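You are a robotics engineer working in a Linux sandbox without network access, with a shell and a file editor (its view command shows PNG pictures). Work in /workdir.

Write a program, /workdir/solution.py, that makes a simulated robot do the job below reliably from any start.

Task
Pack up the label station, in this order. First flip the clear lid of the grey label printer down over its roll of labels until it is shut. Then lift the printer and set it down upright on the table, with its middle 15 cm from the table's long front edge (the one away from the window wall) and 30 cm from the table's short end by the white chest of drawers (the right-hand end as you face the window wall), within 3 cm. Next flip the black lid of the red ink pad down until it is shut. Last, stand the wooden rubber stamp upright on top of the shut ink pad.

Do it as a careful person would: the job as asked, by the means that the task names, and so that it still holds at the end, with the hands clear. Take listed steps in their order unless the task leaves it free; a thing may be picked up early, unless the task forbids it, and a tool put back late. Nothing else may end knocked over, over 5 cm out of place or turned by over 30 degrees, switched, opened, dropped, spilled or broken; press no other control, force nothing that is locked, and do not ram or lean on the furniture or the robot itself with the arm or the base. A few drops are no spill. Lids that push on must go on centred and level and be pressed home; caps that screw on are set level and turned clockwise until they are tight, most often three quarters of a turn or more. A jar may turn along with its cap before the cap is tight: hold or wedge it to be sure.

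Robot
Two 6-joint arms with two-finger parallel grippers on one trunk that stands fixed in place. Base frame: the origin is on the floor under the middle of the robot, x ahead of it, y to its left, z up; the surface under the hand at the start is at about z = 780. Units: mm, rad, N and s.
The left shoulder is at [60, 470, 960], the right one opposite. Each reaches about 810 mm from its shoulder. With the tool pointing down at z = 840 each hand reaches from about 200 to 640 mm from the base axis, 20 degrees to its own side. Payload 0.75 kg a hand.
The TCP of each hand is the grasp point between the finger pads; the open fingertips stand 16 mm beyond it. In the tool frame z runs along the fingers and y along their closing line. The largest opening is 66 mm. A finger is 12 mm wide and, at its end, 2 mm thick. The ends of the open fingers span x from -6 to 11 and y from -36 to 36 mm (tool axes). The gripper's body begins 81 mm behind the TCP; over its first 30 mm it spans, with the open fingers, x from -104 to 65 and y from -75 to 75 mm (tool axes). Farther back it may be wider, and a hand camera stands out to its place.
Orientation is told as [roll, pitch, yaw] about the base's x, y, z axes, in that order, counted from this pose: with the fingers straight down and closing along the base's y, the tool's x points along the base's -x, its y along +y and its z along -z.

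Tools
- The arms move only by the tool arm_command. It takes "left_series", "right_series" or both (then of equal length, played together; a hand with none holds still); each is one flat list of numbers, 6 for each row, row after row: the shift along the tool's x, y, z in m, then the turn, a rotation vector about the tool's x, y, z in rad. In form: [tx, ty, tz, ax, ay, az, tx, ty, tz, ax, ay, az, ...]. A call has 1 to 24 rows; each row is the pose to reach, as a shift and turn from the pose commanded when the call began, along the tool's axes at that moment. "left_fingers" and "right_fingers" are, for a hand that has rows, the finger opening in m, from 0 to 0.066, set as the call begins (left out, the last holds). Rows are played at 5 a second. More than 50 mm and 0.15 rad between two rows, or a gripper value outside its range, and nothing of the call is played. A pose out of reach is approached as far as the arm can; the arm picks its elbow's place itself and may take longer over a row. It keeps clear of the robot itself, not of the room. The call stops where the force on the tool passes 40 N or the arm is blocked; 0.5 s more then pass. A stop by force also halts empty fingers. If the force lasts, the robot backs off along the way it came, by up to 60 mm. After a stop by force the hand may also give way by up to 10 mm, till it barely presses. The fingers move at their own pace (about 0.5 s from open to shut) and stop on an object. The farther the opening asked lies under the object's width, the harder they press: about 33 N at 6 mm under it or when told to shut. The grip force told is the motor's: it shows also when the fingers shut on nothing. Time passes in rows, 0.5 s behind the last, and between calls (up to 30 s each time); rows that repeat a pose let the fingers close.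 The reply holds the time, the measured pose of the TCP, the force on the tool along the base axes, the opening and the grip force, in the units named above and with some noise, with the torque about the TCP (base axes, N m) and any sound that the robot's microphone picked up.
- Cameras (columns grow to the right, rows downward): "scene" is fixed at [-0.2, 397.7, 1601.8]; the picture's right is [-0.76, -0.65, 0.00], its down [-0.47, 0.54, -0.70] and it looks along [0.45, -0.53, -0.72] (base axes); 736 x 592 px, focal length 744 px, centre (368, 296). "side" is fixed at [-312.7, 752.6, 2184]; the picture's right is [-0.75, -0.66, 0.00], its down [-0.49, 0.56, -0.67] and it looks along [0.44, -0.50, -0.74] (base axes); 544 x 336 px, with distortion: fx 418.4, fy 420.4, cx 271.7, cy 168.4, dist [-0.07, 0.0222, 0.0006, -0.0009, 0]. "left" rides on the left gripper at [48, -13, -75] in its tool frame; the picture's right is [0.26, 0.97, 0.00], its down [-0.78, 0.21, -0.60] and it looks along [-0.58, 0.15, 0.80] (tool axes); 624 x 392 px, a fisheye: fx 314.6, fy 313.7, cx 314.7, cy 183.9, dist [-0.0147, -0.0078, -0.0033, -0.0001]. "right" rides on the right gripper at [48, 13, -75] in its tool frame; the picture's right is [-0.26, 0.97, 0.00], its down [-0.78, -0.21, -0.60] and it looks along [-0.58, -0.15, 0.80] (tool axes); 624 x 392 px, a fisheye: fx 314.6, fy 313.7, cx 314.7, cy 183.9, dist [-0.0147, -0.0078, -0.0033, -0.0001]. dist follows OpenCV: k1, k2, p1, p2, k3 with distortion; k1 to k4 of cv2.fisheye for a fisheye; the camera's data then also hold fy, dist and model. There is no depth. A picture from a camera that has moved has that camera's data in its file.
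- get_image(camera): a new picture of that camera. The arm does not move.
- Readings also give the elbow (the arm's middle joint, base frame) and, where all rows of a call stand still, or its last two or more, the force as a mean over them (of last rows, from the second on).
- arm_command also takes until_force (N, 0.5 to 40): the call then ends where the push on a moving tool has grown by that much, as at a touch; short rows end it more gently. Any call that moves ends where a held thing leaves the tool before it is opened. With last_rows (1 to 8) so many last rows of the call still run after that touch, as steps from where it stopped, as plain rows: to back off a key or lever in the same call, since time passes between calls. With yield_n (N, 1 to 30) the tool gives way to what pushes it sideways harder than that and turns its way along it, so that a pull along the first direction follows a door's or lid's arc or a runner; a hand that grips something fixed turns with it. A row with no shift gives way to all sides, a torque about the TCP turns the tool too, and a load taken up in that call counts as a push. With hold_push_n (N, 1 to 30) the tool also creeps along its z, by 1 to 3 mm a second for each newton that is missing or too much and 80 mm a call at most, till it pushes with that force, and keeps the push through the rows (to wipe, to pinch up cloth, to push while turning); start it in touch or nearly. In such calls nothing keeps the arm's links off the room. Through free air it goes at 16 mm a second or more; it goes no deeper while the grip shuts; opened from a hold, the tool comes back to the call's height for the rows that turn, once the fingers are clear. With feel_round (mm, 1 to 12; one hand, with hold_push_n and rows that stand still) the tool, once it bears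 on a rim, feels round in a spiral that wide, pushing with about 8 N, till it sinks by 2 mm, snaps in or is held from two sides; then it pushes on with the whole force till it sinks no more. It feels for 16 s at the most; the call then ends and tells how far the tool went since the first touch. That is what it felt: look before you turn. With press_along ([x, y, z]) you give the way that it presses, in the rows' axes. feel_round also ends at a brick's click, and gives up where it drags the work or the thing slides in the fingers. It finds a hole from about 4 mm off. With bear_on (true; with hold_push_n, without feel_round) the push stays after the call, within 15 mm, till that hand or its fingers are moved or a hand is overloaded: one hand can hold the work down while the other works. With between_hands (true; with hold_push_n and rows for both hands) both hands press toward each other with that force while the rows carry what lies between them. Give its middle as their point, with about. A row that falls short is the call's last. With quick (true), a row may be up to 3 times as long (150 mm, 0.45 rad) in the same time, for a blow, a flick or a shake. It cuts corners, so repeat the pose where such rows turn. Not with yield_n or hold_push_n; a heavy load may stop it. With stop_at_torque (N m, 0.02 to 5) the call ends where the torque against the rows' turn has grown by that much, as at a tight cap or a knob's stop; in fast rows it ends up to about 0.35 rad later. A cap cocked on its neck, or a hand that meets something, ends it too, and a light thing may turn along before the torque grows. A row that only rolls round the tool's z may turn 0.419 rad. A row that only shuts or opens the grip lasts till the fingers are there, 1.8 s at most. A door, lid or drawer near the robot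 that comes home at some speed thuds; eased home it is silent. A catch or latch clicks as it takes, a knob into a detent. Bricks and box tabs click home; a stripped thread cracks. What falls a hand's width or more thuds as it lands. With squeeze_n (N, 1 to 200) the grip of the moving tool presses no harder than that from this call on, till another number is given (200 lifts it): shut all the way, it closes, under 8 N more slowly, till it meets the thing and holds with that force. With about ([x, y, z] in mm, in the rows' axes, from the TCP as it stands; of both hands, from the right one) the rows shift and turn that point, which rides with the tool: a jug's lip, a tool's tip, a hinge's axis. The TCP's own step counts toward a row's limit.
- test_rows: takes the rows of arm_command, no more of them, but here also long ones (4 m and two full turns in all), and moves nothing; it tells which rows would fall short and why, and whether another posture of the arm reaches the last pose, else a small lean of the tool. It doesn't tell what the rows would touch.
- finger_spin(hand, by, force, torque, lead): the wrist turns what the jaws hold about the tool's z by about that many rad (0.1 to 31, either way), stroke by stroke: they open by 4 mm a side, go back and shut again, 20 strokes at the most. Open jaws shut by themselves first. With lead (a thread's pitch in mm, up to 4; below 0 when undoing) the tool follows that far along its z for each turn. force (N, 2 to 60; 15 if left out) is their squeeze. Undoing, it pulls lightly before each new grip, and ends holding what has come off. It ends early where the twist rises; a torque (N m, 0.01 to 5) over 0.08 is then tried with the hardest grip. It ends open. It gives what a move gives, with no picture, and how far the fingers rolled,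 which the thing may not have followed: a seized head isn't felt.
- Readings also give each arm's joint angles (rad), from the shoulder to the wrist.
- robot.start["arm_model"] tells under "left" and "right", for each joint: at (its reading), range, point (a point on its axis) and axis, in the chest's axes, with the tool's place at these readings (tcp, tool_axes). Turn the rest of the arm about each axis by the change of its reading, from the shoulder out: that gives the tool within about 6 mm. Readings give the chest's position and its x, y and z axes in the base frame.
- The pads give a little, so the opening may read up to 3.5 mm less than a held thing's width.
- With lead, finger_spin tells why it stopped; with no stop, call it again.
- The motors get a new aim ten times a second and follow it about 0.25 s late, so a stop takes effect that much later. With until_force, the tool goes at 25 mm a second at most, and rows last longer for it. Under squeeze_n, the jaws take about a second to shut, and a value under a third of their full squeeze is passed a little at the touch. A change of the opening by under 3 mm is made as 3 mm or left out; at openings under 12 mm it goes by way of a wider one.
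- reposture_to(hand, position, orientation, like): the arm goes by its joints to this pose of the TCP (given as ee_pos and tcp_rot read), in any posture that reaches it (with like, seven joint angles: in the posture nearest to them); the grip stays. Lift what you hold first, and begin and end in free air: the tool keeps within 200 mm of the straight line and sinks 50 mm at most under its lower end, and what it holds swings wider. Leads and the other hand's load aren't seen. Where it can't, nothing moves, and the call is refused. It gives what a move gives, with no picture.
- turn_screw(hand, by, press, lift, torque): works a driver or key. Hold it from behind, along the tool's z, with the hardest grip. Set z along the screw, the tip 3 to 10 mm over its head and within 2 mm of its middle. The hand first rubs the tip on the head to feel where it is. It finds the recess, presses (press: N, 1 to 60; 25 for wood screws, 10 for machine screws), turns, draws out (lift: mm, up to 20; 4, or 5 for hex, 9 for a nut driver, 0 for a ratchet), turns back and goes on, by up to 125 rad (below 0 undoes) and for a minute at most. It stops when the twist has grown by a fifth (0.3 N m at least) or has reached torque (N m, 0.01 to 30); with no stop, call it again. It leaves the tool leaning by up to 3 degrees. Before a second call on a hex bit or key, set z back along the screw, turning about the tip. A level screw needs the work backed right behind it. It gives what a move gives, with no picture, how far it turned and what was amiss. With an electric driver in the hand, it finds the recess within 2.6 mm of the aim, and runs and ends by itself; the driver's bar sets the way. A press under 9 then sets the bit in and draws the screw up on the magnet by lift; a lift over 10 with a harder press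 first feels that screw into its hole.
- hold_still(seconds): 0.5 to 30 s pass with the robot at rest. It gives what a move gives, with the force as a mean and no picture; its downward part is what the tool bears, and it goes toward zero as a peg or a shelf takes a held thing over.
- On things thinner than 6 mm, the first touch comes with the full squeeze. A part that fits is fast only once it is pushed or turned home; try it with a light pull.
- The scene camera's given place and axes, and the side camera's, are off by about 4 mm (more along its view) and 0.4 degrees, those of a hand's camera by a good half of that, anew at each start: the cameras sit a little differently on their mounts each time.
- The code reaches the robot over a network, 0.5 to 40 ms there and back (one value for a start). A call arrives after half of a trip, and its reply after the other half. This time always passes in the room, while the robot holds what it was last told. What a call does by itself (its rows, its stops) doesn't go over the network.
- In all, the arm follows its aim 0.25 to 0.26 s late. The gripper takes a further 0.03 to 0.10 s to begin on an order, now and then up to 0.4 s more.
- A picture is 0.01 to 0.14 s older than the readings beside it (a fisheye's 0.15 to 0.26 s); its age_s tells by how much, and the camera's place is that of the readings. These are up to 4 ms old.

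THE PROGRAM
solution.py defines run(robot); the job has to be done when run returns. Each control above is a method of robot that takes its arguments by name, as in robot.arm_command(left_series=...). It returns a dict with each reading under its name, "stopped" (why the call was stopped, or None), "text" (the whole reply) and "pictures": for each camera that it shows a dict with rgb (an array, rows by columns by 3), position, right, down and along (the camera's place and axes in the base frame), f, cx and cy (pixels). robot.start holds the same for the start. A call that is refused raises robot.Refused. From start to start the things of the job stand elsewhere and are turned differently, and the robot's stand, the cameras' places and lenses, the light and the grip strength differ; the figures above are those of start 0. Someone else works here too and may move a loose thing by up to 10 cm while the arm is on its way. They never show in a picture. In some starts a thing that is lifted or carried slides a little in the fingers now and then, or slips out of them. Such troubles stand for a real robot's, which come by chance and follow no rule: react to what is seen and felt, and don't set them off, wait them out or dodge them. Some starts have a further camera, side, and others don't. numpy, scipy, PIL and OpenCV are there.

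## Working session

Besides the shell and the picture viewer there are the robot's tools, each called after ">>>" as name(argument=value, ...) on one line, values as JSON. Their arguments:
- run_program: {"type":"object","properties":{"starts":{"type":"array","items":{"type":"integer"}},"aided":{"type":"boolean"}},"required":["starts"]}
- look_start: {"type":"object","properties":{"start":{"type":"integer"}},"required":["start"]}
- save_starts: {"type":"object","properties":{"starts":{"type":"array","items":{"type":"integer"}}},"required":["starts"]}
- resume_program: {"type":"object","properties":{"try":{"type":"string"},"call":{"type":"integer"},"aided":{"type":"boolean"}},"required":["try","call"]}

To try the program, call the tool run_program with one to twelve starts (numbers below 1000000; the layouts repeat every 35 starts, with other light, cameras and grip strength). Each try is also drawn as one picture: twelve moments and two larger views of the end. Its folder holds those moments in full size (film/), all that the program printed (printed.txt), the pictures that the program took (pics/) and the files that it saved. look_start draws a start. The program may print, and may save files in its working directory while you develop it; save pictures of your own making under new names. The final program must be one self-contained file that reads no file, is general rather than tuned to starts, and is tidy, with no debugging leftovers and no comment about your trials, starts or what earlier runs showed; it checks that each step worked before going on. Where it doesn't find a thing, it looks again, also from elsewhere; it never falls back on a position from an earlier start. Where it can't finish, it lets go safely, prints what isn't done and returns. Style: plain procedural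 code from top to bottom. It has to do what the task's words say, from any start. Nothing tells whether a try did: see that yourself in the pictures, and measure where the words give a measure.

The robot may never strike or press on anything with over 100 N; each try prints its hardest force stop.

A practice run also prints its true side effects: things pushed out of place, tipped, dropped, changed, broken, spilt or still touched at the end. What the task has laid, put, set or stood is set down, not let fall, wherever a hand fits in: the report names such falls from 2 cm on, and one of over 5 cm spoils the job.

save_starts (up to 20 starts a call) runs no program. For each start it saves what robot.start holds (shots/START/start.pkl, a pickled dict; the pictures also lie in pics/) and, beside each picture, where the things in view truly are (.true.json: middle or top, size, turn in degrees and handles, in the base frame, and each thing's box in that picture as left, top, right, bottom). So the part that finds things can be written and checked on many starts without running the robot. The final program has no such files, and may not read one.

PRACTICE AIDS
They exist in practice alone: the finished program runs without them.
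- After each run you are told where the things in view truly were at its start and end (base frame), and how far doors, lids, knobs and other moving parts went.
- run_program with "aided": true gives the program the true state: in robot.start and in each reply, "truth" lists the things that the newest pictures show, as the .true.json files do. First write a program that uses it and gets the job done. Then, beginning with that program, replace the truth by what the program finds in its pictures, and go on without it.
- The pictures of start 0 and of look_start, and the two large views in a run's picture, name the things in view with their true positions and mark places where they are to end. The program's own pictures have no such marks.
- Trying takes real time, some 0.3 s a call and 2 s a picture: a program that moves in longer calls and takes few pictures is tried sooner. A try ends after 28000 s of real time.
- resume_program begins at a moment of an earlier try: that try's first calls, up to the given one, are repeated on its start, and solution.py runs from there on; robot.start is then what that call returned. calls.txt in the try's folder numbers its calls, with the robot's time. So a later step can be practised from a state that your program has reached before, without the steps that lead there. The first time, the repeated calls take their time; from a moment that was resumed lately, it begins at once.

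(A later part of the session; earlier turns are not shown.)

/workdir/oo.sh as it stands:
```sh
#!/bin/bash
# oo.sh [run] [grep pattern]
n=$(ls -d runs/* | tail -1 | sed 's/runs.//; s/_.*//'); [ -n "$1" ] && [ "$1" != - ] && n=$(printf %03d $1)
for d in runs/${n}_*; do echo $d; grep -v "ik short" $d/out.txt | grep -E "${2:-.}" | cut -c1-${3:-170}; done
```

```bash
cd /workdir && ./oo.sh - 'leans|^(table|in|shut|tilt|fold|up) .*pad|left  pad|END|>>.*(stop|reach)' 125 | sed 's/ zero.*//; s/F .* w/w/'
```

```text
runs/087_start5042
  t102 left  pad     q0.89 at  318  174  780 yaw  -53 lean 3.0 lid 100/100 | true  323  187 yaw -56 tilt 0
  t114 left  pad     q0.77 at  317  185  789 yaw  -57 lean 13.9 lid 100/178 | true  323  187 yaw -56 tilt 0
  t116 left  pad     q0.76 at  316  185  789 yaw  -57 lean 12.7 lid 100/178 | true  323  187 yaw -56 tilt 0
  t119 left  pad     q0.76 at  346  205  786 yaw  -56 lean 9.1 lid 100/178 | true  323  187 yaw -56 tilt 0
  t133 left  pad     q0.92 at  362  218  780 yaw  -58 lean 0.0 lid 178/178 | true  323  187 yaw -56 tilt 0
leans 0 0 50
table tip    1  135   -2 w 58.7 g 2.4 pad    5  -42    7 (-56.0, 0) lid 178.0
in tip    1  111    1 w 58.1 g 0.1 pad    5  -42    7 (-56.0, 0) lid 178.0
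shut tip    2  114    1 w 0.0 g 21.1 pad    5  -42    7 (-56.0, 0) lid 178.0
up tip   -0  112  123 w 44.2 g 0.0 pad    1  -43    7 (-56.0, 0) lid 178.0
  t180 left  pad     q0.93 at  357  212  780 yaw  -58 lean 0.0 lid 178/178 | true  323  187 yaw -56 tilt 0
leans 0 0 50
table tip    1  136   -0 w 58.7 g 1.7 pad    2  -37    7 (-56.0, 0) lid 178.0
in tip   -0  113    5 w 57.8 g 0.1 pad    2  -37    7 (-56.0, 0) lid 178.0
shut tip   -1  113   -1 w 0.0 g 21.9 pad    2  -37    7 (-56.0, 0) lid 178.0
up tip    2  110  118 w 43.6 g 0.0 pad    0  -39    7 (-56.0, 0) lid 178.0
  t229 left  pad     q0.94 at  353  208  780 yaw  -57 lean 0.0 lid 178/178 | true  322  187 yaw -56 tilt 0
leans 0 0 50
table tip   -0  136    1 w 58.4 g 1.2 pad   -0  -36    7 (-56.0, 0) lid 178.0
in tip    0  112    3 w 58.1 g 0.1 pad   -0  -36    7 (-56.0, 0) lid 178.0
shut tip   -2  112    1 w 0.0 g 21.6 pad    1  -38    7 (-60.0, 0) lid 178.0
  >> ['stopped in row 1 (left hand): the force on the tool passed its limit at 40 N (the readings are from after the stop); t
up tip   -2  112  128 w 26.1 g 0.0 pad    1  -40    7 (-60.0, 0) lid 178.0
  t277 left  pad     q0.95 at  351  205  780 yaw  -58 lean 0.0 lid 178/178 | true  321  185 yaw -60 tilt 0
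leans 0 0 50
table tip    0  136    2 w 58.7 g 1.8 pad    1  -34    7 (-60.0, 0) lid 178.0
in tip   -1  110    4 w 57.8 g 0.0 pad    1  -34    7 (-60.0, 0) lid 178.0
shut tip    1  110    3 w 30.7 g 27.9 pad    1  -34    7 (-61.0, 0) lid 178.0
table tip   -1  136    1 w 40.6 g 2.2 pad    1  -24    7 (-57.0, 0) lid 178.0
in tip    1  111    4 w 39.6 g 0.1 pad    2  -29    7 (-56.0, 0) lid 178.0
shut tip    1  116    1 w 30.7 g 27.9 pad    1  -28    7 (-56.0, 0) lid 178.0
tilt tip   -4   46  125 w 31.4 g 1.1 pad   -1  -31   28 (-56.0, 41) lid 143.0
fold tip    2   21   85 w 30.0 g 25.4 pad  -10    5    9 (-53.0, 3) lid 53.3
up tip   -2   19  122 w 43.9 g 0.0 pad  -10    5    7 (-53.0, 0) lid 28.5
  t347 left  pad     q0.92 at  375  241  780 yaw  130 lean 0.0 lid 0/0 | true  348  220 yaw -53 tilt 0
  t349 left  pad     q0.89 at  373  242  780 yaw  129 lean 0.0 lid 0/0 | true  348  220 yaw -53 tilt 0
  t367 left  pad     q0.84 at  361  227  780 yaw  135 lean 0.0 lid 0/0 | true  336  206 yaw -48 tilt 0
  t369 left  pad     q0.90 at  361  226  780 yaw  135 lean 0.0 lid 0/0 | true  336  206 yaw -48 tilt 0
END ['stand the stamp on the ink pad']
runs/087_start5043
  t 76 left  pad     q0.85 at  357  151  780 yaw  -39 lean 2.3 lid 100/100 | true  354  161 yaw -36 tilt 0
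  t 79 left  pad     q0.88 at  352  156  779 yaw  -36 lean 0.8 lid 100/100 | true  354  161 yaw -36 tilt 0
  t 91 left  pad     q0.94 at  350  155  781 yaw  -36 lean 1.4 lid 178/178 | true  354  161 yaw -36 tilt 0
  t 94 left  pad     q0.73 at  346  160  795 yaw  -36 lean 23.9 lid 100/178 | true  354  161 yaw -36 tilt 0
  t 96 left  pad     q0.93 at  352  158  780 yaw  -36 lean 1.0 lid 178/178 | true  354  161 yaw -36 tilt 0
leans 0 0 50
table tip    1  128    2 w 58.2 g 1.2 pad    5   10    7 (-36.0, 0) lid 178.0
in tip   -1  102    4 w 57.5 g 0.0 pad    4   -3    7 (-37.0, 0) lid 178.0
shut tip    0  102    2 w 31.0 g 23.7 pad    6   -6    7 (-39.0, 0) lid 178.0
table tip    1  129    1 w 40.8 g 1.3 pad    7    7    7 (-40.0, 0) lid 178.0
in tip    0  103    4 w 40.0 g 0.1 pad   10   -2    7 (-38.0, 0) lid 178.0
shut tip   -1  107    1 w 30.0 g 24.1 pad   10   -4    7 (-36.0, 0) lid 178.0
  >> ['stopped in row 17 (left hand): the held thing left the tool; the commanded pose is now the measured one']
tilt tip   -3   72   95 w 7.2 g 0.0 pad    6   -2    7 (-36.0, 0) lid 178.0
fold tip   -3   73   96 w 0.0 g 18.9 pad    6   -2    7 (-36.0, 0) lid 178.0
up tip   -2   73  129 w 43.5 g 0.0 pad    6   -2    7 (-36.0, 0) lid 178.0
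  t170 left  pad     q0.93 at  336  145  780 yaw  -40 lean 0.0 lid 178/178 | true  347  151 yaw -36 tilt 0
  t172 left  pad     q0.93 at  337  145  780 yaw  -40 lean 0.0 lid 178/178 | true  347  151 yaw -36 tilt 0
leans 0 0 50
table tip    1  128    1 w 58.0 g 0.8 pad    7   11    7 (-36.0, 0) lid 178.0
in tip   -0  104    4 w 57.5 g 0.3 pad    8   -1    7 (-36.0, 0) lid 178.0
shut tip    1  104    2 w 31.0 g 24.0 pad    8   -3    7 (-39.0, 0) lid 178.0
table tip    0  129    1 w 41.0 g 2.2 pad    8    8    7 (-39.0, 0) lid 178.0
in tip   -1  102    4 w 40.0 g 0.2 pad   12   -2    7 (-37.0, 0) lid 178.0
shut tip   -0  105    2 w 31.0 g 23.6 pad   12   -2    7 (-37.0, 0) lid 178.0
tilt tip   -1   37  128 w 32.0 g 2.5 pad    7  -13   34 (-37.0, 59) lid 178.0
fold tip    2   11   84 w 30.8 g 21.3 pad   10   -3    8 (-38.0, 1) lid 73.3
up tip   -2   10  124 w 43.8 g 0.0 pad    2    4    7 (-39.0, 0) lid 67.8
  t244 left  pad     q0.33 at  320  141  780 yaw  -43 lean 0.0 lid 85/67 | true  346  160 yaw -39 tilt 0
  t246 left  pad     q0.63 at  330  155  780 yaw  -42 lean 0.0 lid 70/67 | true  346  160 yaw -39 tilt 0
  t249 left  pad     q0.13 at  343  163  780 yaw  -57 lean 0.0 lid 45/67 | true  346  160 yaw -39 tilt 0
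  t252 left  pad     q0.66 at  330  155  780 yaw  -43 lean 0.0 lid 70/67 | true  346  160 yaw -39 tilt 0
  t262 left  pad     q0.65 at  331  154  780 yaw  -42 lean 0.0 lid 70/67 | true  346  160 yaw -39 tilt 0
  t265 left  pad     q0.50 at  332  154  780 yaw  -42 lean 0.0 lid 70/67 | true  346  160 yaw -39 tilt 0
  t280 left  pad     q0.93 at  334  156  780 yaw  137 lean 0.0 lid 0/0 | true  346  160 yaw -39 tilt 0
END ['stand the stamp on the ink pad']
runs/087_start5046
  t105 left  pad     q0.88 at  500   78  772 yaw  147 lean 1.2 lid 100/100 | true  497   79 yaw 149 tilt 0
  t117 left  pad     q0.94 at  507   79  783 yaw  149 lean 1.0 lid 178/178 | true  497   79 yaw 149 tilt 0
  t120 left  pad     q0.69 at  506   92  794 yaw  152 lean 17.0 lid 100/178 | true  497   79 yaw 149 tilt 0
  t130 left  pad     q0.95 at  508   89  780 yaw  152 lean 1.7 lid 178/178 | true  497   79 yaw 149 tilt 0
  t132 left  pad     q0.70 at  509   95  791 yaw  152 lean 15.9 lid 100/178 | true  497   79 yaw 149 tilt 0
  t142 left  pad     q0.90 at  523  100  780 yaw  152 lean 0.5 lid 178/178 | true  497   79 yaw 149 tilt 0
  t145 left  pad     q0.72 at  510   95  791 yaw  152 lean 12.6 lid 100/178 | true  497   79 yaw 149 tilt 0
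  t148 left  pad     q0.69 at  501   81  793 yaw  152 lean 17.8 lid 100/178 | true  497   79 yaw 149 tilt 0
  t151 left  pad     q0.51 at  508   79  785 yaw  152 lean 1.5 lid 100/178 | true  497   79 yaw 149 tilt 0
  t154 left  pad     q0.70 at  501   81  790 yaw  153 lean 14.3 lid 100/178 | true  497   79 yaw 149 tilt 0
  t158 left  pad     q0.91 at  502   80  773 yaw  152 lean 2.4 lid 178/178 | true  497   79 yaw 149 tilt 0
  t161 left  pad     q0.85 at  507   79  780 yaw  153 lean 1.2 lid 178/178 | true  497   79 yaw 149 tilt 0
END ["shut the ink pad's lid", 'stand the stamp on the ink pad']
runs/087_start5047
  t 73 left  pad     q0.76 at  387   19  773 yaw   62 lean 2.1 lid 100/100 | true  381   13 yaw 65 tilt 0
  t 84 left  pad     q0.71 at  388   14  780 yaw   66 lean 1.6 lid 178/178 | true  381   13 yaw 65 tilt 0
leans 0 -15 5
table tip   -2  127    3 w 58.3 g 1.1 pad    2    8    7 (65.0, 0) lid 178.0
in tip   -3  103    7 w 57.8 g 0.1 pad    1   -3    7 (65.0, 0) lid 178.0
shut tip    1  104    3 w 30.8 g 33.2 pad    1   -6    8 (66.0, 1) lid 178.0
table tip    0  128    5 w 38.6 g 0.1 pad    2    4    7 (66.0, 0) lid 178.0
in tip    0  103    8 w 40.0 g 0.0 pad    2   -3    7 (65.0, 0) lid 178.0
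shut tip   -1  105    6 w 30.8 g 32.4 pad    1   -3    7 (67.0, 0) lid 178.0
tilt tip   -2    7  149 w 31.9 g 3.0 pad   -2  -12   39 (65.0, 77) lid 178.0
fold tip   -2   25   85 w 30.8 g 30.3 pad   -2    3    8 (65.0, 1) lid 82.5
up tip   -2   26  126 w 44.0 g 0.1 pad   -2    3    7 (65.0, 0) lid 85.3
  t170 left  pad     q0.74 at  391    3  780 yaw   66 lean 0.0 lid 85/85 | true  384    7 yaw 65 tilt 0
  t185 left  pad     q0.88 at  388    4  780 yaw -115 lean 0.0 lid 0/0 | true  384    7 yaw 65 tilt 0
END ['stand the stamp on the ink pad']
runs/087_start5053
  t 72 left  pad     q0.96 at  407   72  774 yaw -151 lean 1.6 lid 100/100 | true  407   65 yaw -150 tilt 0
  t 75 left  pad     q0.95 at  416   66  779 yaw -149 lean 0.3 lid 100/100 | true  407   65 yaw -150 tilt 0
  t 88 left  pad     q0.83 at  416   68  777 yaw -149 lean 4.8 lid 100/178 | true  407   65 yaw -150 tilt 0
  t 91 left  pad     q0.80 at  433   66  772 yaw -145 lean 2.2 lid 100/178 | true  407   65 yaw -150 tilt 0
  t106 left  pad     q0.91 at  433   71  780 yaw -144 lean 0.0 lid 178/178 | true  407   65 yaw -150 tilt 0
leans 30 30 40
table tip   -0  136   12 w 58.0 g 0.0 pad   24   -9    7 (-150.0, 0) lid 178.0
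in tip    2  111   18 w 58.0 g 0.0 pad   21  -22    7 (-152.0, 0) lid 178.0
shut tip   -1  112   13 w 0.0 g 26.0 pad   20  -26    7 (-140.0, 1) lid 178.0
up tip   -5  112  123 w 43.7 g 0.1 pad   19  -25    7 (-143.0, 0) lid 178.0
  t168 left  pad     q0.93 at  422   89  780 yaw -137 lean 0.0 lid 178/178 | true  399   83 yaw -143 tilt 0
  t170 left  pad     q0.91 at  423   89  780 yaw -138 lean 0.0 lid 178/178 | true  399   83 yaw -143 tilt 0
leans 25 30 40
table tip    0  136   12 w 58.0 g 0.2 pad   22  -10    7 (-143.0, 0) lid 178.0
in tip   -1  110   15 w 58.0 g 0.0 pad   17  -26    7 (-145.0, 0) lid 178.0
shut tip    8  109   11 w 0.0 g 25.9 pad   16  -29    8 (-138.0, 2) lid 178.0
up tip  -16   90  119 w 43.4 g 0.0 pad   17  -44    7 (-146.0, 0) lid 178.0
  t229 left  pad     q0.93 at  411  109  780 yaw -140 lean 0.0 lid 178/178 | true  389  101 yaw -146 tilt 0
  t231 left  pad     q0.91 at  412  108  780 yaw -140 lean 0.0 lid 178/178 | true  389  101 yaw -146 tilt 0
leans 20 30 40
table tip   -1  134   11 w 58.0 g 0.4 pad   23   -9    7 (-146.0, 0) lid 178.0
in tip    1  111   15 w 58.0 g 0.0 pad   17  -23    7 (-149.0, 0) lid 178.0
shut tip    3  110   10 w 0.0 g 25.8 pad   16  -27    7 (-143.0, 0) lid 178.0
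up tip  -16   70  119 w 43.4 g 0.1 pad   12  -66    7 (-144.0, 0) lid 178.0
  t293 left  pad     q0.93 at  402  128  780 yaw -138 lean 0.0 lid 178/178 | true  380  122 yaw -144 tilt 0
  t295 left  pad     q0.92 at  403  129  780 yaw -139 lean 0.0 lid 178/178 | true  380  122 yaw -144 tilt 0
leans 15 30 40
table tip    0  135    9 w 57.7 g 0.1 pad   21   -8    7 (-144.0, 0) lid 178.0
in tip   -1  113   14 w 58.0 g 0.1 pad   18  -20    7 (-146.0, 0) lid 178.0
shut tip    2  114    9 w 0.0 g 24.2 pad   18  -22    7 (-144.0, 0) lid 178.0
up tip  -19   55  121 w 43.7 g 0.0 pad    9  -81    7 (-145.0, 0) lid 178.0
  t356 left  pad     q0.93 at  393  145  780 yaw -140 lean 0.0 lid 178/178 | true  373  137 yaw -145 tilt 0
  t358 left  pad     q0.92 at  394  145  780 yaw -139 lean 0.0 lid 178/178 | true  373  137 yaw -145 tilt 0
leans 10 30 40
table tip   -0  135   10 w 57.7 g 0.0 pad   21   -6    7 (-145.0, 0) lid 178.0
in tip   -0  111   14 w 58.0 g 0.1 pad   17  -20    7 (-147.0, 0) lid 178.0
shut tip   -5  111    8 w 0.0 g 25.6 pad   16  -24    7 (-143.0, 0) lid 178.0
up tip  -25   35  122 w 43.7 g 0.1 pad    4  -98    7 (-143.0, 0) lid 178.0
  t417 left  pad     q0.94 at  383  164  780 yaw -138 lean 0.0 lid 178/178 | true  365  155 yaw -143 tilt 0
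  t419 left  pad     q0.92 at  385  165  780 yaw -138 lean 0.0 lid 178/178 | true  365  155 yaw -143 tilt 0
END ["shut the ink pad's lid", 'stand the stamp on the ink pad']
runs/087_start5063
  t104 left  pad     q0.95 at  439   56  779 yaw  -66 lean 0.7 lid 100/100 | true  440   59 yaw -67 tilt 0
  t117 left  pad     q0.77 at  442   56  782 yaw  -65 lean 7.7 lid 100/178 | true  440   59 yaw -67 tilt 0
  t119 left  pad     q0.76 at  462   75  786 yaw  -63 lean 7.3 lid 100/178 | true  440   59 yaw -67 tilt 0
  t135 left  pad     q0.93 at  477   83  780 yaw  -64 lean 0.0 lid 178/178 | true  440   59 yaw -67 tilt 0
leans 30 30 50
table tip    2  135   12 w 57.1 g 0.1 pad    4  -42    7 (-67.0, 0) lid 178.0
in tip    1  110   16 w 57.7 g 0.0 pad    4  -42    7 (-67.0, 0) lid 178.0
shut tip    1  111   12 w 0.0 g 26.1 pad    9  -52    7 (-52.0, 0) lid 178.0
up tip    1  110  124 w 44.0 g 0.0 pad    8  -53    7 (-52.0, 0) lid 178.0
  t211 left  pad     q0.96 at  470   73  780 yaw  -47 lean 0.0 lid 178/178 | true  434   50 yaw -52 tilt 0
leans 20 30 50
table tip    1  135    9 w 57.5 g 0.0 pad   -7  -36    7 (-52.0, 0) lid 178.0
in tip   -1  111   10 w 58.2 g 1.3 pad   -7  -36    7 (-52.0, 0) lid 178.0
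shut tip    0  110   10 w 30.7 g 33.0 pad   -7  -37    7 (-50.0, 0) lid 178.0
table tip   -0  134   13 w 39.1 g 0.1 pad   -0  -27    7 (-64.0, 0) lid 178.0
in tip    2  112   20 w 39.8 g 0.1 pad   -1  -30    7 (-65.0, 0) lid 178.0
shut tip    1  113   13 w 30.7 g 32.5 pad   -1  -32    8 (-63.0, 2) lid 178.0
tilt tip   -1   14  147 w 31.6 g 2.5 pad  -11  -62   36 (-71.0, 63) lid 173.7
fold tip    1   34  101 w 30.7 g 30.0 pad  -11  -32    9 (-69.0, 3) lid 91.0
up tip   -2   33  120 w 43.7 g 0.0 pad   -9  -32    7 (-70.0, 0) lid 91.9
  t334 left  pad     q0.92 at  469   92  780 yaw  -65 lean 0.0 lid 85/91 | true  439   72 yaw -70 tilt 0
  t336 left  pad     q0.91 at  470   92  780 yaw  -64 lean 0.0 lid 85/91 | true  439   72 yaw -70 tilt 0
  t352 left  pad     q0.89 at  470   91  780 yaw  115 lean 0.0 lid 0/0 | true  438   72 yaw -70 tilt 0
END ['stand the stamp on the ink pad']
runs/087_start5065
  t104 left  pad     q0.92 at  390   78  775 yaw  164 lean 3.4 lid 100/100 | true  381   68 yaw 166 tilt 0
  t107 left  pad     q0.85 at  389   64  780 yaw  165 lean 2.0 lid 100/100 | true  381   68 yaw 166 tilt 0
  t118 left  pad     q0.75 at  385   60  790 yaw  165 lean 12.2 lid 100/178 | true  381   68 yaw 166 tilt 0
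  t121 left  pad     q0.69 at  390   38  780 yaw  168 lean 2.2 lid 100/178 | true  381   68 yaw 166 tilt 0
  t136 left  pad     q0.82 at  388   34  780 yaw  169 lean 0.0 lid 178/178 | true  381   68 yaw 166 tilt 0
leans 25 25 50
table tip    1  135    5 w 58.6 g 1.8 pad   14  -26    7 (166.0, 0) lid 178.0
in tip    1  112    9 w 57.5 g 0.1 pad   12  -34    7 (165.0, 0) lid 178.0
shut tip    2  113    4 w 0.0 g 16.1 pad   12  -37    7 (171.0, 0) lid 178.0
up tip   -4  111  122 w 44.0 g 0.0 pad   11  -39    7 (168.0, 0) lid 178.0
  t204 left  pad     q0.87 at  393   52  780 yaw  173 lean 0.0 lid 178/178 | true  385   81 yaw 168 tilt 0
  t207 left  pad     q0.82 at  394   52  780 yaw  173 lean 0.0 lid 178/178 | true  385   81 yaw 168 tilt 0
leans 20 25 50
table tip    0  137    3 w 58.3 g 0.9 pad   12  -24    7 (168.0, 0) lid 178.0
in tip   -1  113   11 w 57.8 g 0.1 pad    9  -31    7 (166.0, 0) lid 178.0
shut tip    2  113    3 w 0.0 g 18.5 pad    8  -34    7 (171.0, 0) lid 178.0
up tip   -9  100  122 w 43.7 g 0.0 pad    7  -48    7 (168.0, 0) lid 178.0
  t283 left  pad     q0.87 at  399   68  780 yaw  174 lean 0.0 lid 178/178 | true  390   93 yaw 168 tilt 0
  t285 left  pad     q0.82 at  401   67  780 yaw  173 lean 0.0 lid 178/178 | true  390   93 yaw 168 tilt 0
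leans 20 25 50
table tip   -0  135    4 w 58.6 g 2.4 pad   13  -21    7 (168.0, 0) lid 178.0
in tip   -2  113    8 w 57.5 g 0.0 pad   10  -31    7 (167.0, 0) lid 178.0
shut tip    3  115    5 w 0.0 g 18.5 pad   10  -32    7 (169.0, 0) lid 178.0
up tip  -12   88  123 w 44.3 g 0.1 pad    4  -59    7 (166.0, 0) lid 178.0
  t349 left  pad     q0.88 at  404   84  780 yaw  172 lean 0.0 lid 178/178 | true  395  106 yaw 166 tilt 0
  t352 left  pad     q0.83 at  406   85  780 yaw  172 lean 0.0 lid 178/178 | true  395  106 yaw 166 tilt 0
leans 15 20 50
table tip   -0  135    3 w 58.6 g 2.3 pad   14  -17    7 (166.0, 0) lid 178.0
in tip    2  112    9 w 57.5 g 0.1 pad    9  -28    7 (163.0, 0) lid 178.0
shut tip    2  114    4 w 0.0 g 16.7 pad    8  -31    7 (168.0, 0) lid 178.0
up tip  -13   74  122 w 44.0 g 0.1 pad   -2  -72    7 (166.0, 0) lid 178.0
  t420 left  pad     q0.88 at  413  102  780 yaw  172 lean 0.0 lid 178/178 | true  403  121 yaw 166 tilt 0
  t422 left  pad     q0.83 at  415  102  780 yaw  172 lean 0.0 lid 178/178 | true  403  121 yaw 166 tilt 0
leans 10 20 50
table tip   -1  137   14 w 58.1 g 0.0 pad   13  -15    7 (166.0, 0) lid 178.0
in tip    0  110   16 w 58.1 g 0.0 pad   13  -17    7 (165.0, 0) lid 178.0
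shut tip    1  110   10 w 0.0 g 16.8 pad   13  -17    8 (164.0, 2) lid 178.0
up tip  -19   56  127 w 44.6 g 0.1 pad   -5  -70    7 (166.0, 0) lid 178.0
  t484 left  pad     q0.84 at  416  104  780 yaw  172 lean 0.0 lid 178/178 | true  405  121 yaw 166 tilt 0
END ["shut the ink pad's lid", 'stand the stamp on the ink pad']
```

```bash
cd /workdir && ls && wc -l arm.py see.py look.py table.py printer.py pad.py main.py && cat b.sh final.sh && cat m_flat.py
```

```text
an.py
an2.py
an3.py
arm.py
b.sh
bx.sh
cal1.py
cal2.py
cal3.py
carry.py
chk.py
crop.py
ctl.py
dbg.py
dev.py
e1.py
e10.py
e11.py
e12.py
e13.py
e14.py
e15.py
e16.py
e2.py
e3.py
e4.py
e5.py
e6.py
e7.py
e8.py
e9.py
ev1.py
ev2.py
ev3.py
final.py
final.sh
fm.py
fm2.py
fm3.py
head.txt
kin.py
lay.py
lid.py
look.py
m_flat.py
m_h.py
m_latch.py
m_p.py
m_rel.py
main.py
mk.sh
mk2.sh
mont.py
mv.py
o.sh
old
oo.sh
p.py
pad.py
pics
plot.py
pm.py
pm2.py
printer.py
printer_dbg.py
rel.py
runs
see.py
shots
solution.py
start0
t1.py
t10.py
t11.py
t12.py
t13.py
t14.py
t15.py
t16.py
t17.py
t18.py
t19.py
t2.py
t20.py
t21.py
t22.py
t3.py
t4.py
t5.py
t6.py
t7.py
t8.py
t9.py
tab.py
table.py
v
vt.py
  282 arm.py
  259 see.py
  127 look.py
   60 table.py
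  174 printer.py
  253 pad.py
   27 main.py
 1182 total
./mk2.sh see.py look.py table.py printer.py pad.py ${1:-main.py} && python3 -c "import solution"
#!/bin/bash
cd /workdir; cat head.txt arm.py see.py look.py table.py printer.py pad.py main.py | grep -v '# DEV$' > final.py
python3 -m pyflakes final.py 2>/dev/null; python3 -c "import final" && wc -l final.py


# ---------------------------------------------------------------- the job

def run(robot):
    begin(robot)
    to_do = ["shut the printer's lid", 'put the printer in its place',
             "shut the ink pad's lid", 'stand the stamp on the ink pad']
    try:
        park('left')
        printer = shut_printer_lid()
        to_do.pop(0)
        move_printer(printer)
        to_do.pop(0)
        park('right')
        f=look_at('left', OPEN_PAD, pad_view); stroke([at(f,0,y,z) for y,z in ((10,64),(70,64),(92,50))],8)
        pad = shut_pad_lid()
        to_do.pop(0)
        stand_stamp_on_pad(pad)
        print('The label station is packed up.')
    except (Unfinished, robot.Refused) as reason:
        print(f'Stopped because {reason}. Not done: {"; ".join(to_do)}.')
    for hand in HANDS:
        try:
            park(hand)
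        except (Unfinished, robot.Refused) as reason:
            print(f'The {hand} hand is not drawn back because {reason}.')
    dprint('END', to_do); dev_save()  # DEV
```

```bash
cd /workdir && cat pad.py main.py
```

```text
# ---------------------------------------------------------------- the ink pad and the stamp
# The pad's frame has y running toward the hinge of its lid.

PAD_HALF = (54.0, 36.0)
PAD_LINKS = np.array([71.0, 79.0])  # from the far edge to the hinge, and from there to the lid's tab
KNOB_HEIGHT = 62.0
OVER_PAD = PAD_HEIGHT + 15
FINGERTIP_ROW = 100
HAND_OUTLINE = np.r_[box((0,), (-20, 20), (0,)), box((0,), (-45, 45), (-70,)), box((-104, 0, 65), (-50, 0, 50), (-97,))]


def pad_view(frame):
    return view_of('left', frame[0], 55, 150)


def stamp_view(frame):
    return view_of('left', frame[0], 25, 135)


def tool_for(path):
    az = outward('left', path[0])
    return aim(az, min(steepest('left', point, az) for point in path))


def stroke(path, step):
    """Come down with shut fingers, draw them along a path and lift them."""
    tool = tool_for(path)
    travel('left', at_height(path[0], 115), tool, fingers=0)
    settle('left', (path[0], tool), 12, within=4)
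    r1('down', 'left')  # DEV
    move('left', [(point, tool) for point in path[1:]], step)
    r1('pushed', 'left')  # DEV
    move('left', [(at_height(planned('left')[0], 115), tool)])


def flip_pad_lid(frame):
    """Push the lid over from behind, first high up and then low down.
    The fingers do not sink as they push, which would drag a leaning lid farther open."""
    stroke([at(frame, 0, y, z) for y, z in ((86, 62), (0, 62), (66, 36), (-20, 36))], 10)


def has_room(pose, stamp):
    """Whether the arm takes a pose with elbow and wrist bent, clear of the robot's body and of the stamp."""
    tip, tool = pose
    bent = stretch('left', *pose) < 578 and inverse('left', *pose, STATE['left']['q'])[4] > 0.25
    low = [point for point in tip + HAND_OUTLINE @ tool.T if point[2] < TABLE_Z + 90]
    return bent and (tip - WRIST * tool[:, 2])[0] > 210 and all(apart(point, stamp[0]) > 44 for point in low)


def limit_squeeze(newtons):
    note(STATE['robot'].arm_command(left_series=[0.0] * 6, squeeze_n=newtons))


def lid_pose(frame, y, z, lean):
    """The fingers close along the hinge of the pad's lid, with the wrist leaning over the pad by so many degrees."""
    tool = frame[1] @ aim(90 * STATE['lid side'], 90 - lean * STATE['lid side'])
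    return at(frame, 0, y, z) + tool @ [-3.6, 0, 0], tool


def free_leans(frame, y, z, stamp):
    leans = [lean for lean in range(-30, 55, 5) if has_room(lid_pose(frame, y, z, lean), stamp)]
    if not leans:
        raise Unfinished("the ink pad's lid lies flat where the hand has no room to raise it")
    return leans


def pinch_flat_lid(frame, lean, width, gap):
    """Feel for the table, bring the fingers up to the lid's rim, draw them back by a gap and shut them on its tab.
    Returns where they then are in the pad's frame."""
    here = lambda: frame[1].T @ (measured('left')[0] - lid_pose(frame, 0, 0, lean)[0])
    travel('left', *lid_pose(frame, 132, 30, lean), fingers=width)
    settle('left', lid_pose(frame, 132, 14, lean), 10, within=1.5)
    for z in range(8, -13, -4):
        if move('left', [lid_pose(frame, 132, z, lean)], 3, hold=1) or here()[2] > z + 4.5:
            break
    z = here()[2]
    show('table',frame)  # DEV
    settle('left', lid_pose(frame, 130, z + 3, lean), 3, within=1)
    move('left', [lid_pose(frame, 106, z + 3, lean)], 4, hold=1)
    show('in',frame)  # DEV
    y = here()[1] + gap
    settle('left', lid_pose(frame, y, z + 3, lean), 2, within=1)
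    move('left', [lid_pose(frame, y, z - 1, lean)], 2, hold=1)
    set_fingers('left', 0)
    show('shut',frame)  # DEV
    return y, z


def holds_lid():
    return 28 < opening('left') < 34


def let_go_of_lid(height):
    set_fingers('left', 44)
    tip, tool = planned('left')
    move('left', [(at_height(tip, height), tool)], 12)


def fold_pad(frame, y, z, first, swing):
    """Tip the flat pad up on its far edge while the tab pivots in a light grip. Then hold the tab firmly and
    lay the base down again; as the hand leans from its first angle by a swing, the lid comes past upright."""
    def pose(base, lid, lean):
        angles = np.radians([base, lid])
        return lid_pose(frame, y + PAD_LINKS @ (np.cos(angles) - 1), z + 1 + PAD_LINKS @ np.sin(angles), lean)
    tilt = min(103 - swing, 70)
    move('left', [pose(0, 0, first)], 3)
    limit_squeeze(1)
    move('left', [pose(angle, angle, first) for angle in np.linspace(0, tilt, 12)], 7)
    show('tilt',frame)  # DEV
    limit_squeeze(200)
    set_fingers('left', 0)
    if holds_lid():
        move('left', [pose(*p) for p in np.linspace((tilt, tilt, first), (0, tilt + swing, first + swing), 16)], 7, hold=1)
    show('fold',frame)  # DEV


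def raise_flat_lid(frame, home):
    """Draw the pad home by the tab of its lid, which has fallen right back, and stand the lid up.
    Tells if the tab was there."""
    stamp = look_at('left', STAMP, stamp_view)
    STATE['lid side'] = np.sign(home[1][:, 1] @ (home[0] - shoulder('left')))
    last = max(free_leans(home, 25, 78, stamp))
    first = min(free_leans(home, 132, 0, stamp), key=lambda lean: abs(lean - min(0, last - 40)))
    lean = min(free_leans(frame, 132, 0, stamp), key=abs)
    dprint('leans', lean, first, last)  # DEV
    _, z = pinch_flat_lid(frame, lean, 58, 0)
    found = holds_lid()
    if found:
        move('left', [lid_pose(home, 118, z + 1, lean)], 6)
        let_go_of_lid(25)
        y, z = pinch_flat_lid(home, first, 40, 3 - abs(first) / 10)
        if holds_lid():
            fold_pad(home, y, z, first, min(last - first, 45))
    let_go_of_lid(125)
    show('up',home)  # DEV
    return found


def nudge_pad(frame, place):
    """Push the shut pad a short way toward a place, square to one of its sides; tells if there was room to."""
    stamp = look_at('left', STAMP, stamp_view)
    sides = [(sign * frame[1][:, k], half) for k, half in enumerate(PAD_HALF) for sign in (1, -1)]
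    for out, half in sorted(sides, key=lambda side: side[0] @ (place - frame[0])):
        way = min(out @ (frame[0] - place), 30)
        path = [frame[0] + (half + gap) * out + 5 * UP for gap in (18, 5 - way, 15 - way)]
        if way > 10 and all(has_room((tip, tool_for(path)), stamp) for tip in path):
            stroke(path, 5)
            return True
    return False


def put_pad_back(frame, place):
    """Bring the shut pad near to where it stood, if it has got away from there."""
    for _ in range(6):
        if apart(frame[0], place) < 38 or not nudge_pad(frame, place):
            break
        frame = look_at('left', SHUT_PAD, pad_view, frame)
    return frame


def shut_pad_lid():
    home = frame = look_at('left', OPEN_PAD, pad_view)
    for _ in range(6):
        if STATE['lid angle'] == FLAT and raise_flat_lid(frame, home):
            frame = home
        else:
            flip_pad_lid(frame)
        frame = look_at('left', ANY_PAD, pad_view, frame)
        if STATE['lid angle'] == 0:
            return put_pad_back(frame, home[0])
    raise Unfinished("the ink pad's lid does not shut")


def knob_pose(point, pitch, lift):
    """The hand's pose around the knob of a stamp that stands so many mm above a point on the table."""
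    tool = aim(outward('left', point), pitch)
    return at_height(point, KNOB_HEIGHT + lift) + tool @ [-3.6, 0, 13], tool


def holds_knob():
    return 24 < opening('left') < 34


def pinch_knob(point, pitch, lift):
    settle('left', knob_pose(point, pitch, lift + 40), fingers=66, within=3)
    settle('left', knob_pose(point, pitch, lift), 8, within=2)
    set_fingers('left', 0)
    r1('knob', 'left', (point, np.eye(3)))  # DEV
    return holds_knob()


def set_stamp_down(point, pitch, lift):
    move('left', [knob_pose(point, pitch, OVER_PAD)], 12)
    settle('left', knob_pose(point, pitch, lift + 8), 4, within=2)
    move('left', [knob_pose(point, pitch, lift - 4)], 2, hold=1)
    r1('set', 'left', (point, np.eye(3)))  # DEV


def pad_stays(pad):
    """Whether the hand's camera, looking past the held stamp, shows the pad where it was."""
    picture = take_picture('left')
    if not picture:
        return False
    dev_log('held', picture); LOG[-1]['pad'] = pad  # DEV
    colours = picture['colours']
    colours['black'][FINGERTIP_ROW:] = 0
    colours['black'][colours['orange'] > 0] = 0
    patch, lid = close_up(picture, pad[0], 130), dict(SHUT_PAD, around=[])
    was = np.r_[pad[0][:2], heading(pad)]
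    place, _ = climb(lambda p: match(patch, lid['parts'], frame_of(p)) - np.sum((p - was) ** 2) / 30, was, (15, 15, 10))
    dprint('held', fmt(place - was), '%.2f' % quality(patch, lid, frame_of(place)))  # DEV
    return apart(place, was) < 15 and quality(patch, lid, frame_of(place)) > 0.1


def carry_stamp(start, lift, pad, pitch, pad_is_sure):
    """Take the pinched stamp low over the table to the pad and lower it onto the lid.
    If the arm is stopped or the pad has been moved, the stamp goes back to where it stood."""
    way = (pad[0] - start) * LEVEL
    near = start + way * max(0, 1 - 125 / np.linalg.norm(way))
    short = pad[0] - 1.5 * (88 - pitch) * yaw_turn(outward('left', pad[0]))[:, 0]
    path = ((start, lift + 14), (near, lift + 14), (near, OVER_PAD), (short, OVER_PAD))
    stopped = move('left', [knob_pose(point, pitch, height) for point, height in path], step=12, hold=2)
    if not stopped and (pad_is_sure or pad_stays(pad)):
        set_stamp_down(pad[0], pitch, PAD_HEIGHT)
    elif holds_knob():
        set_stamp_down(start, pitch, lift)


def let_go_of_knob():
    set_fingers('left', 66)
    tip, tool = planned('left')
    move('left', [(at_height(tip, 130), tool)], 12)


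def stand_stamp_on_pad(pad):
    stamp, on_pad, pad_is_sure = None, None, False
    for _ in range(5):
        model, lift = (STAMP_ON_PAD, PAD_HEIGHT) if on_pad else (STAMP, 0)
        stamp = look_at('left', model, stamp_view, on_pad or stamp)
        pitch = min(steepest('left', at_height(p, KNOB_HEIGHT + 15), outward('left', p)) for p in (stamp[0], pad[0]))
        dprint('pitch', pitch)  # DEV
        if pinch_knob(stamp[0], pitch, lift):
            carry_stamp(stamp[0], lift, pad, pitch, pad_is_sure)
        let_go_of_knob()
        travel('left', *pad_view(pad), fingers=66)
        on_pad = sight('left', STAMP_ON_PAD, pad)
        if on_pad and apart(on_pad[0], pad[0]) < 22:
            return
        before, pad = pad, look_at('left', SHUT_PAD, pad_view, pad)
        pad_is_sure = apart(before[0], pad[0]) < 10
    raise Unfinished('the stamp does not get onto the ink pad')


# ---------------------------------------------------------------- the job

def run(robot):
    begin(robot)
    to_do = ["shut the printer's lid", 'put the printer in its place',
             "shut the ink pad's lid", 'stand the stamp on the ink pad']
    try:
        park('left')
        printer = shut_printer_lid()
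        to_do.pop(0)
        move_printer(printer)
        to_do.pop(0)
        park('right')
        pad = shut_pad_lid()
        to_do.pop(0)
        stand_stamp_on_pad(pad)
        print('The label station is packed up.')
    except (Unfinished, robot.Refused) as reason:
        print(f'Stopped because {reason}. Not done: {"; ".join(to_do)}.')
    for hand in HANDS:
        try:
            park(hand)
        except (Unfinished, robot.Refused) as reason:
            print(f'The {hand} hand is not drawn back because {reason}.')
    dprint('END', to_do); dev_save()  # DEV
```

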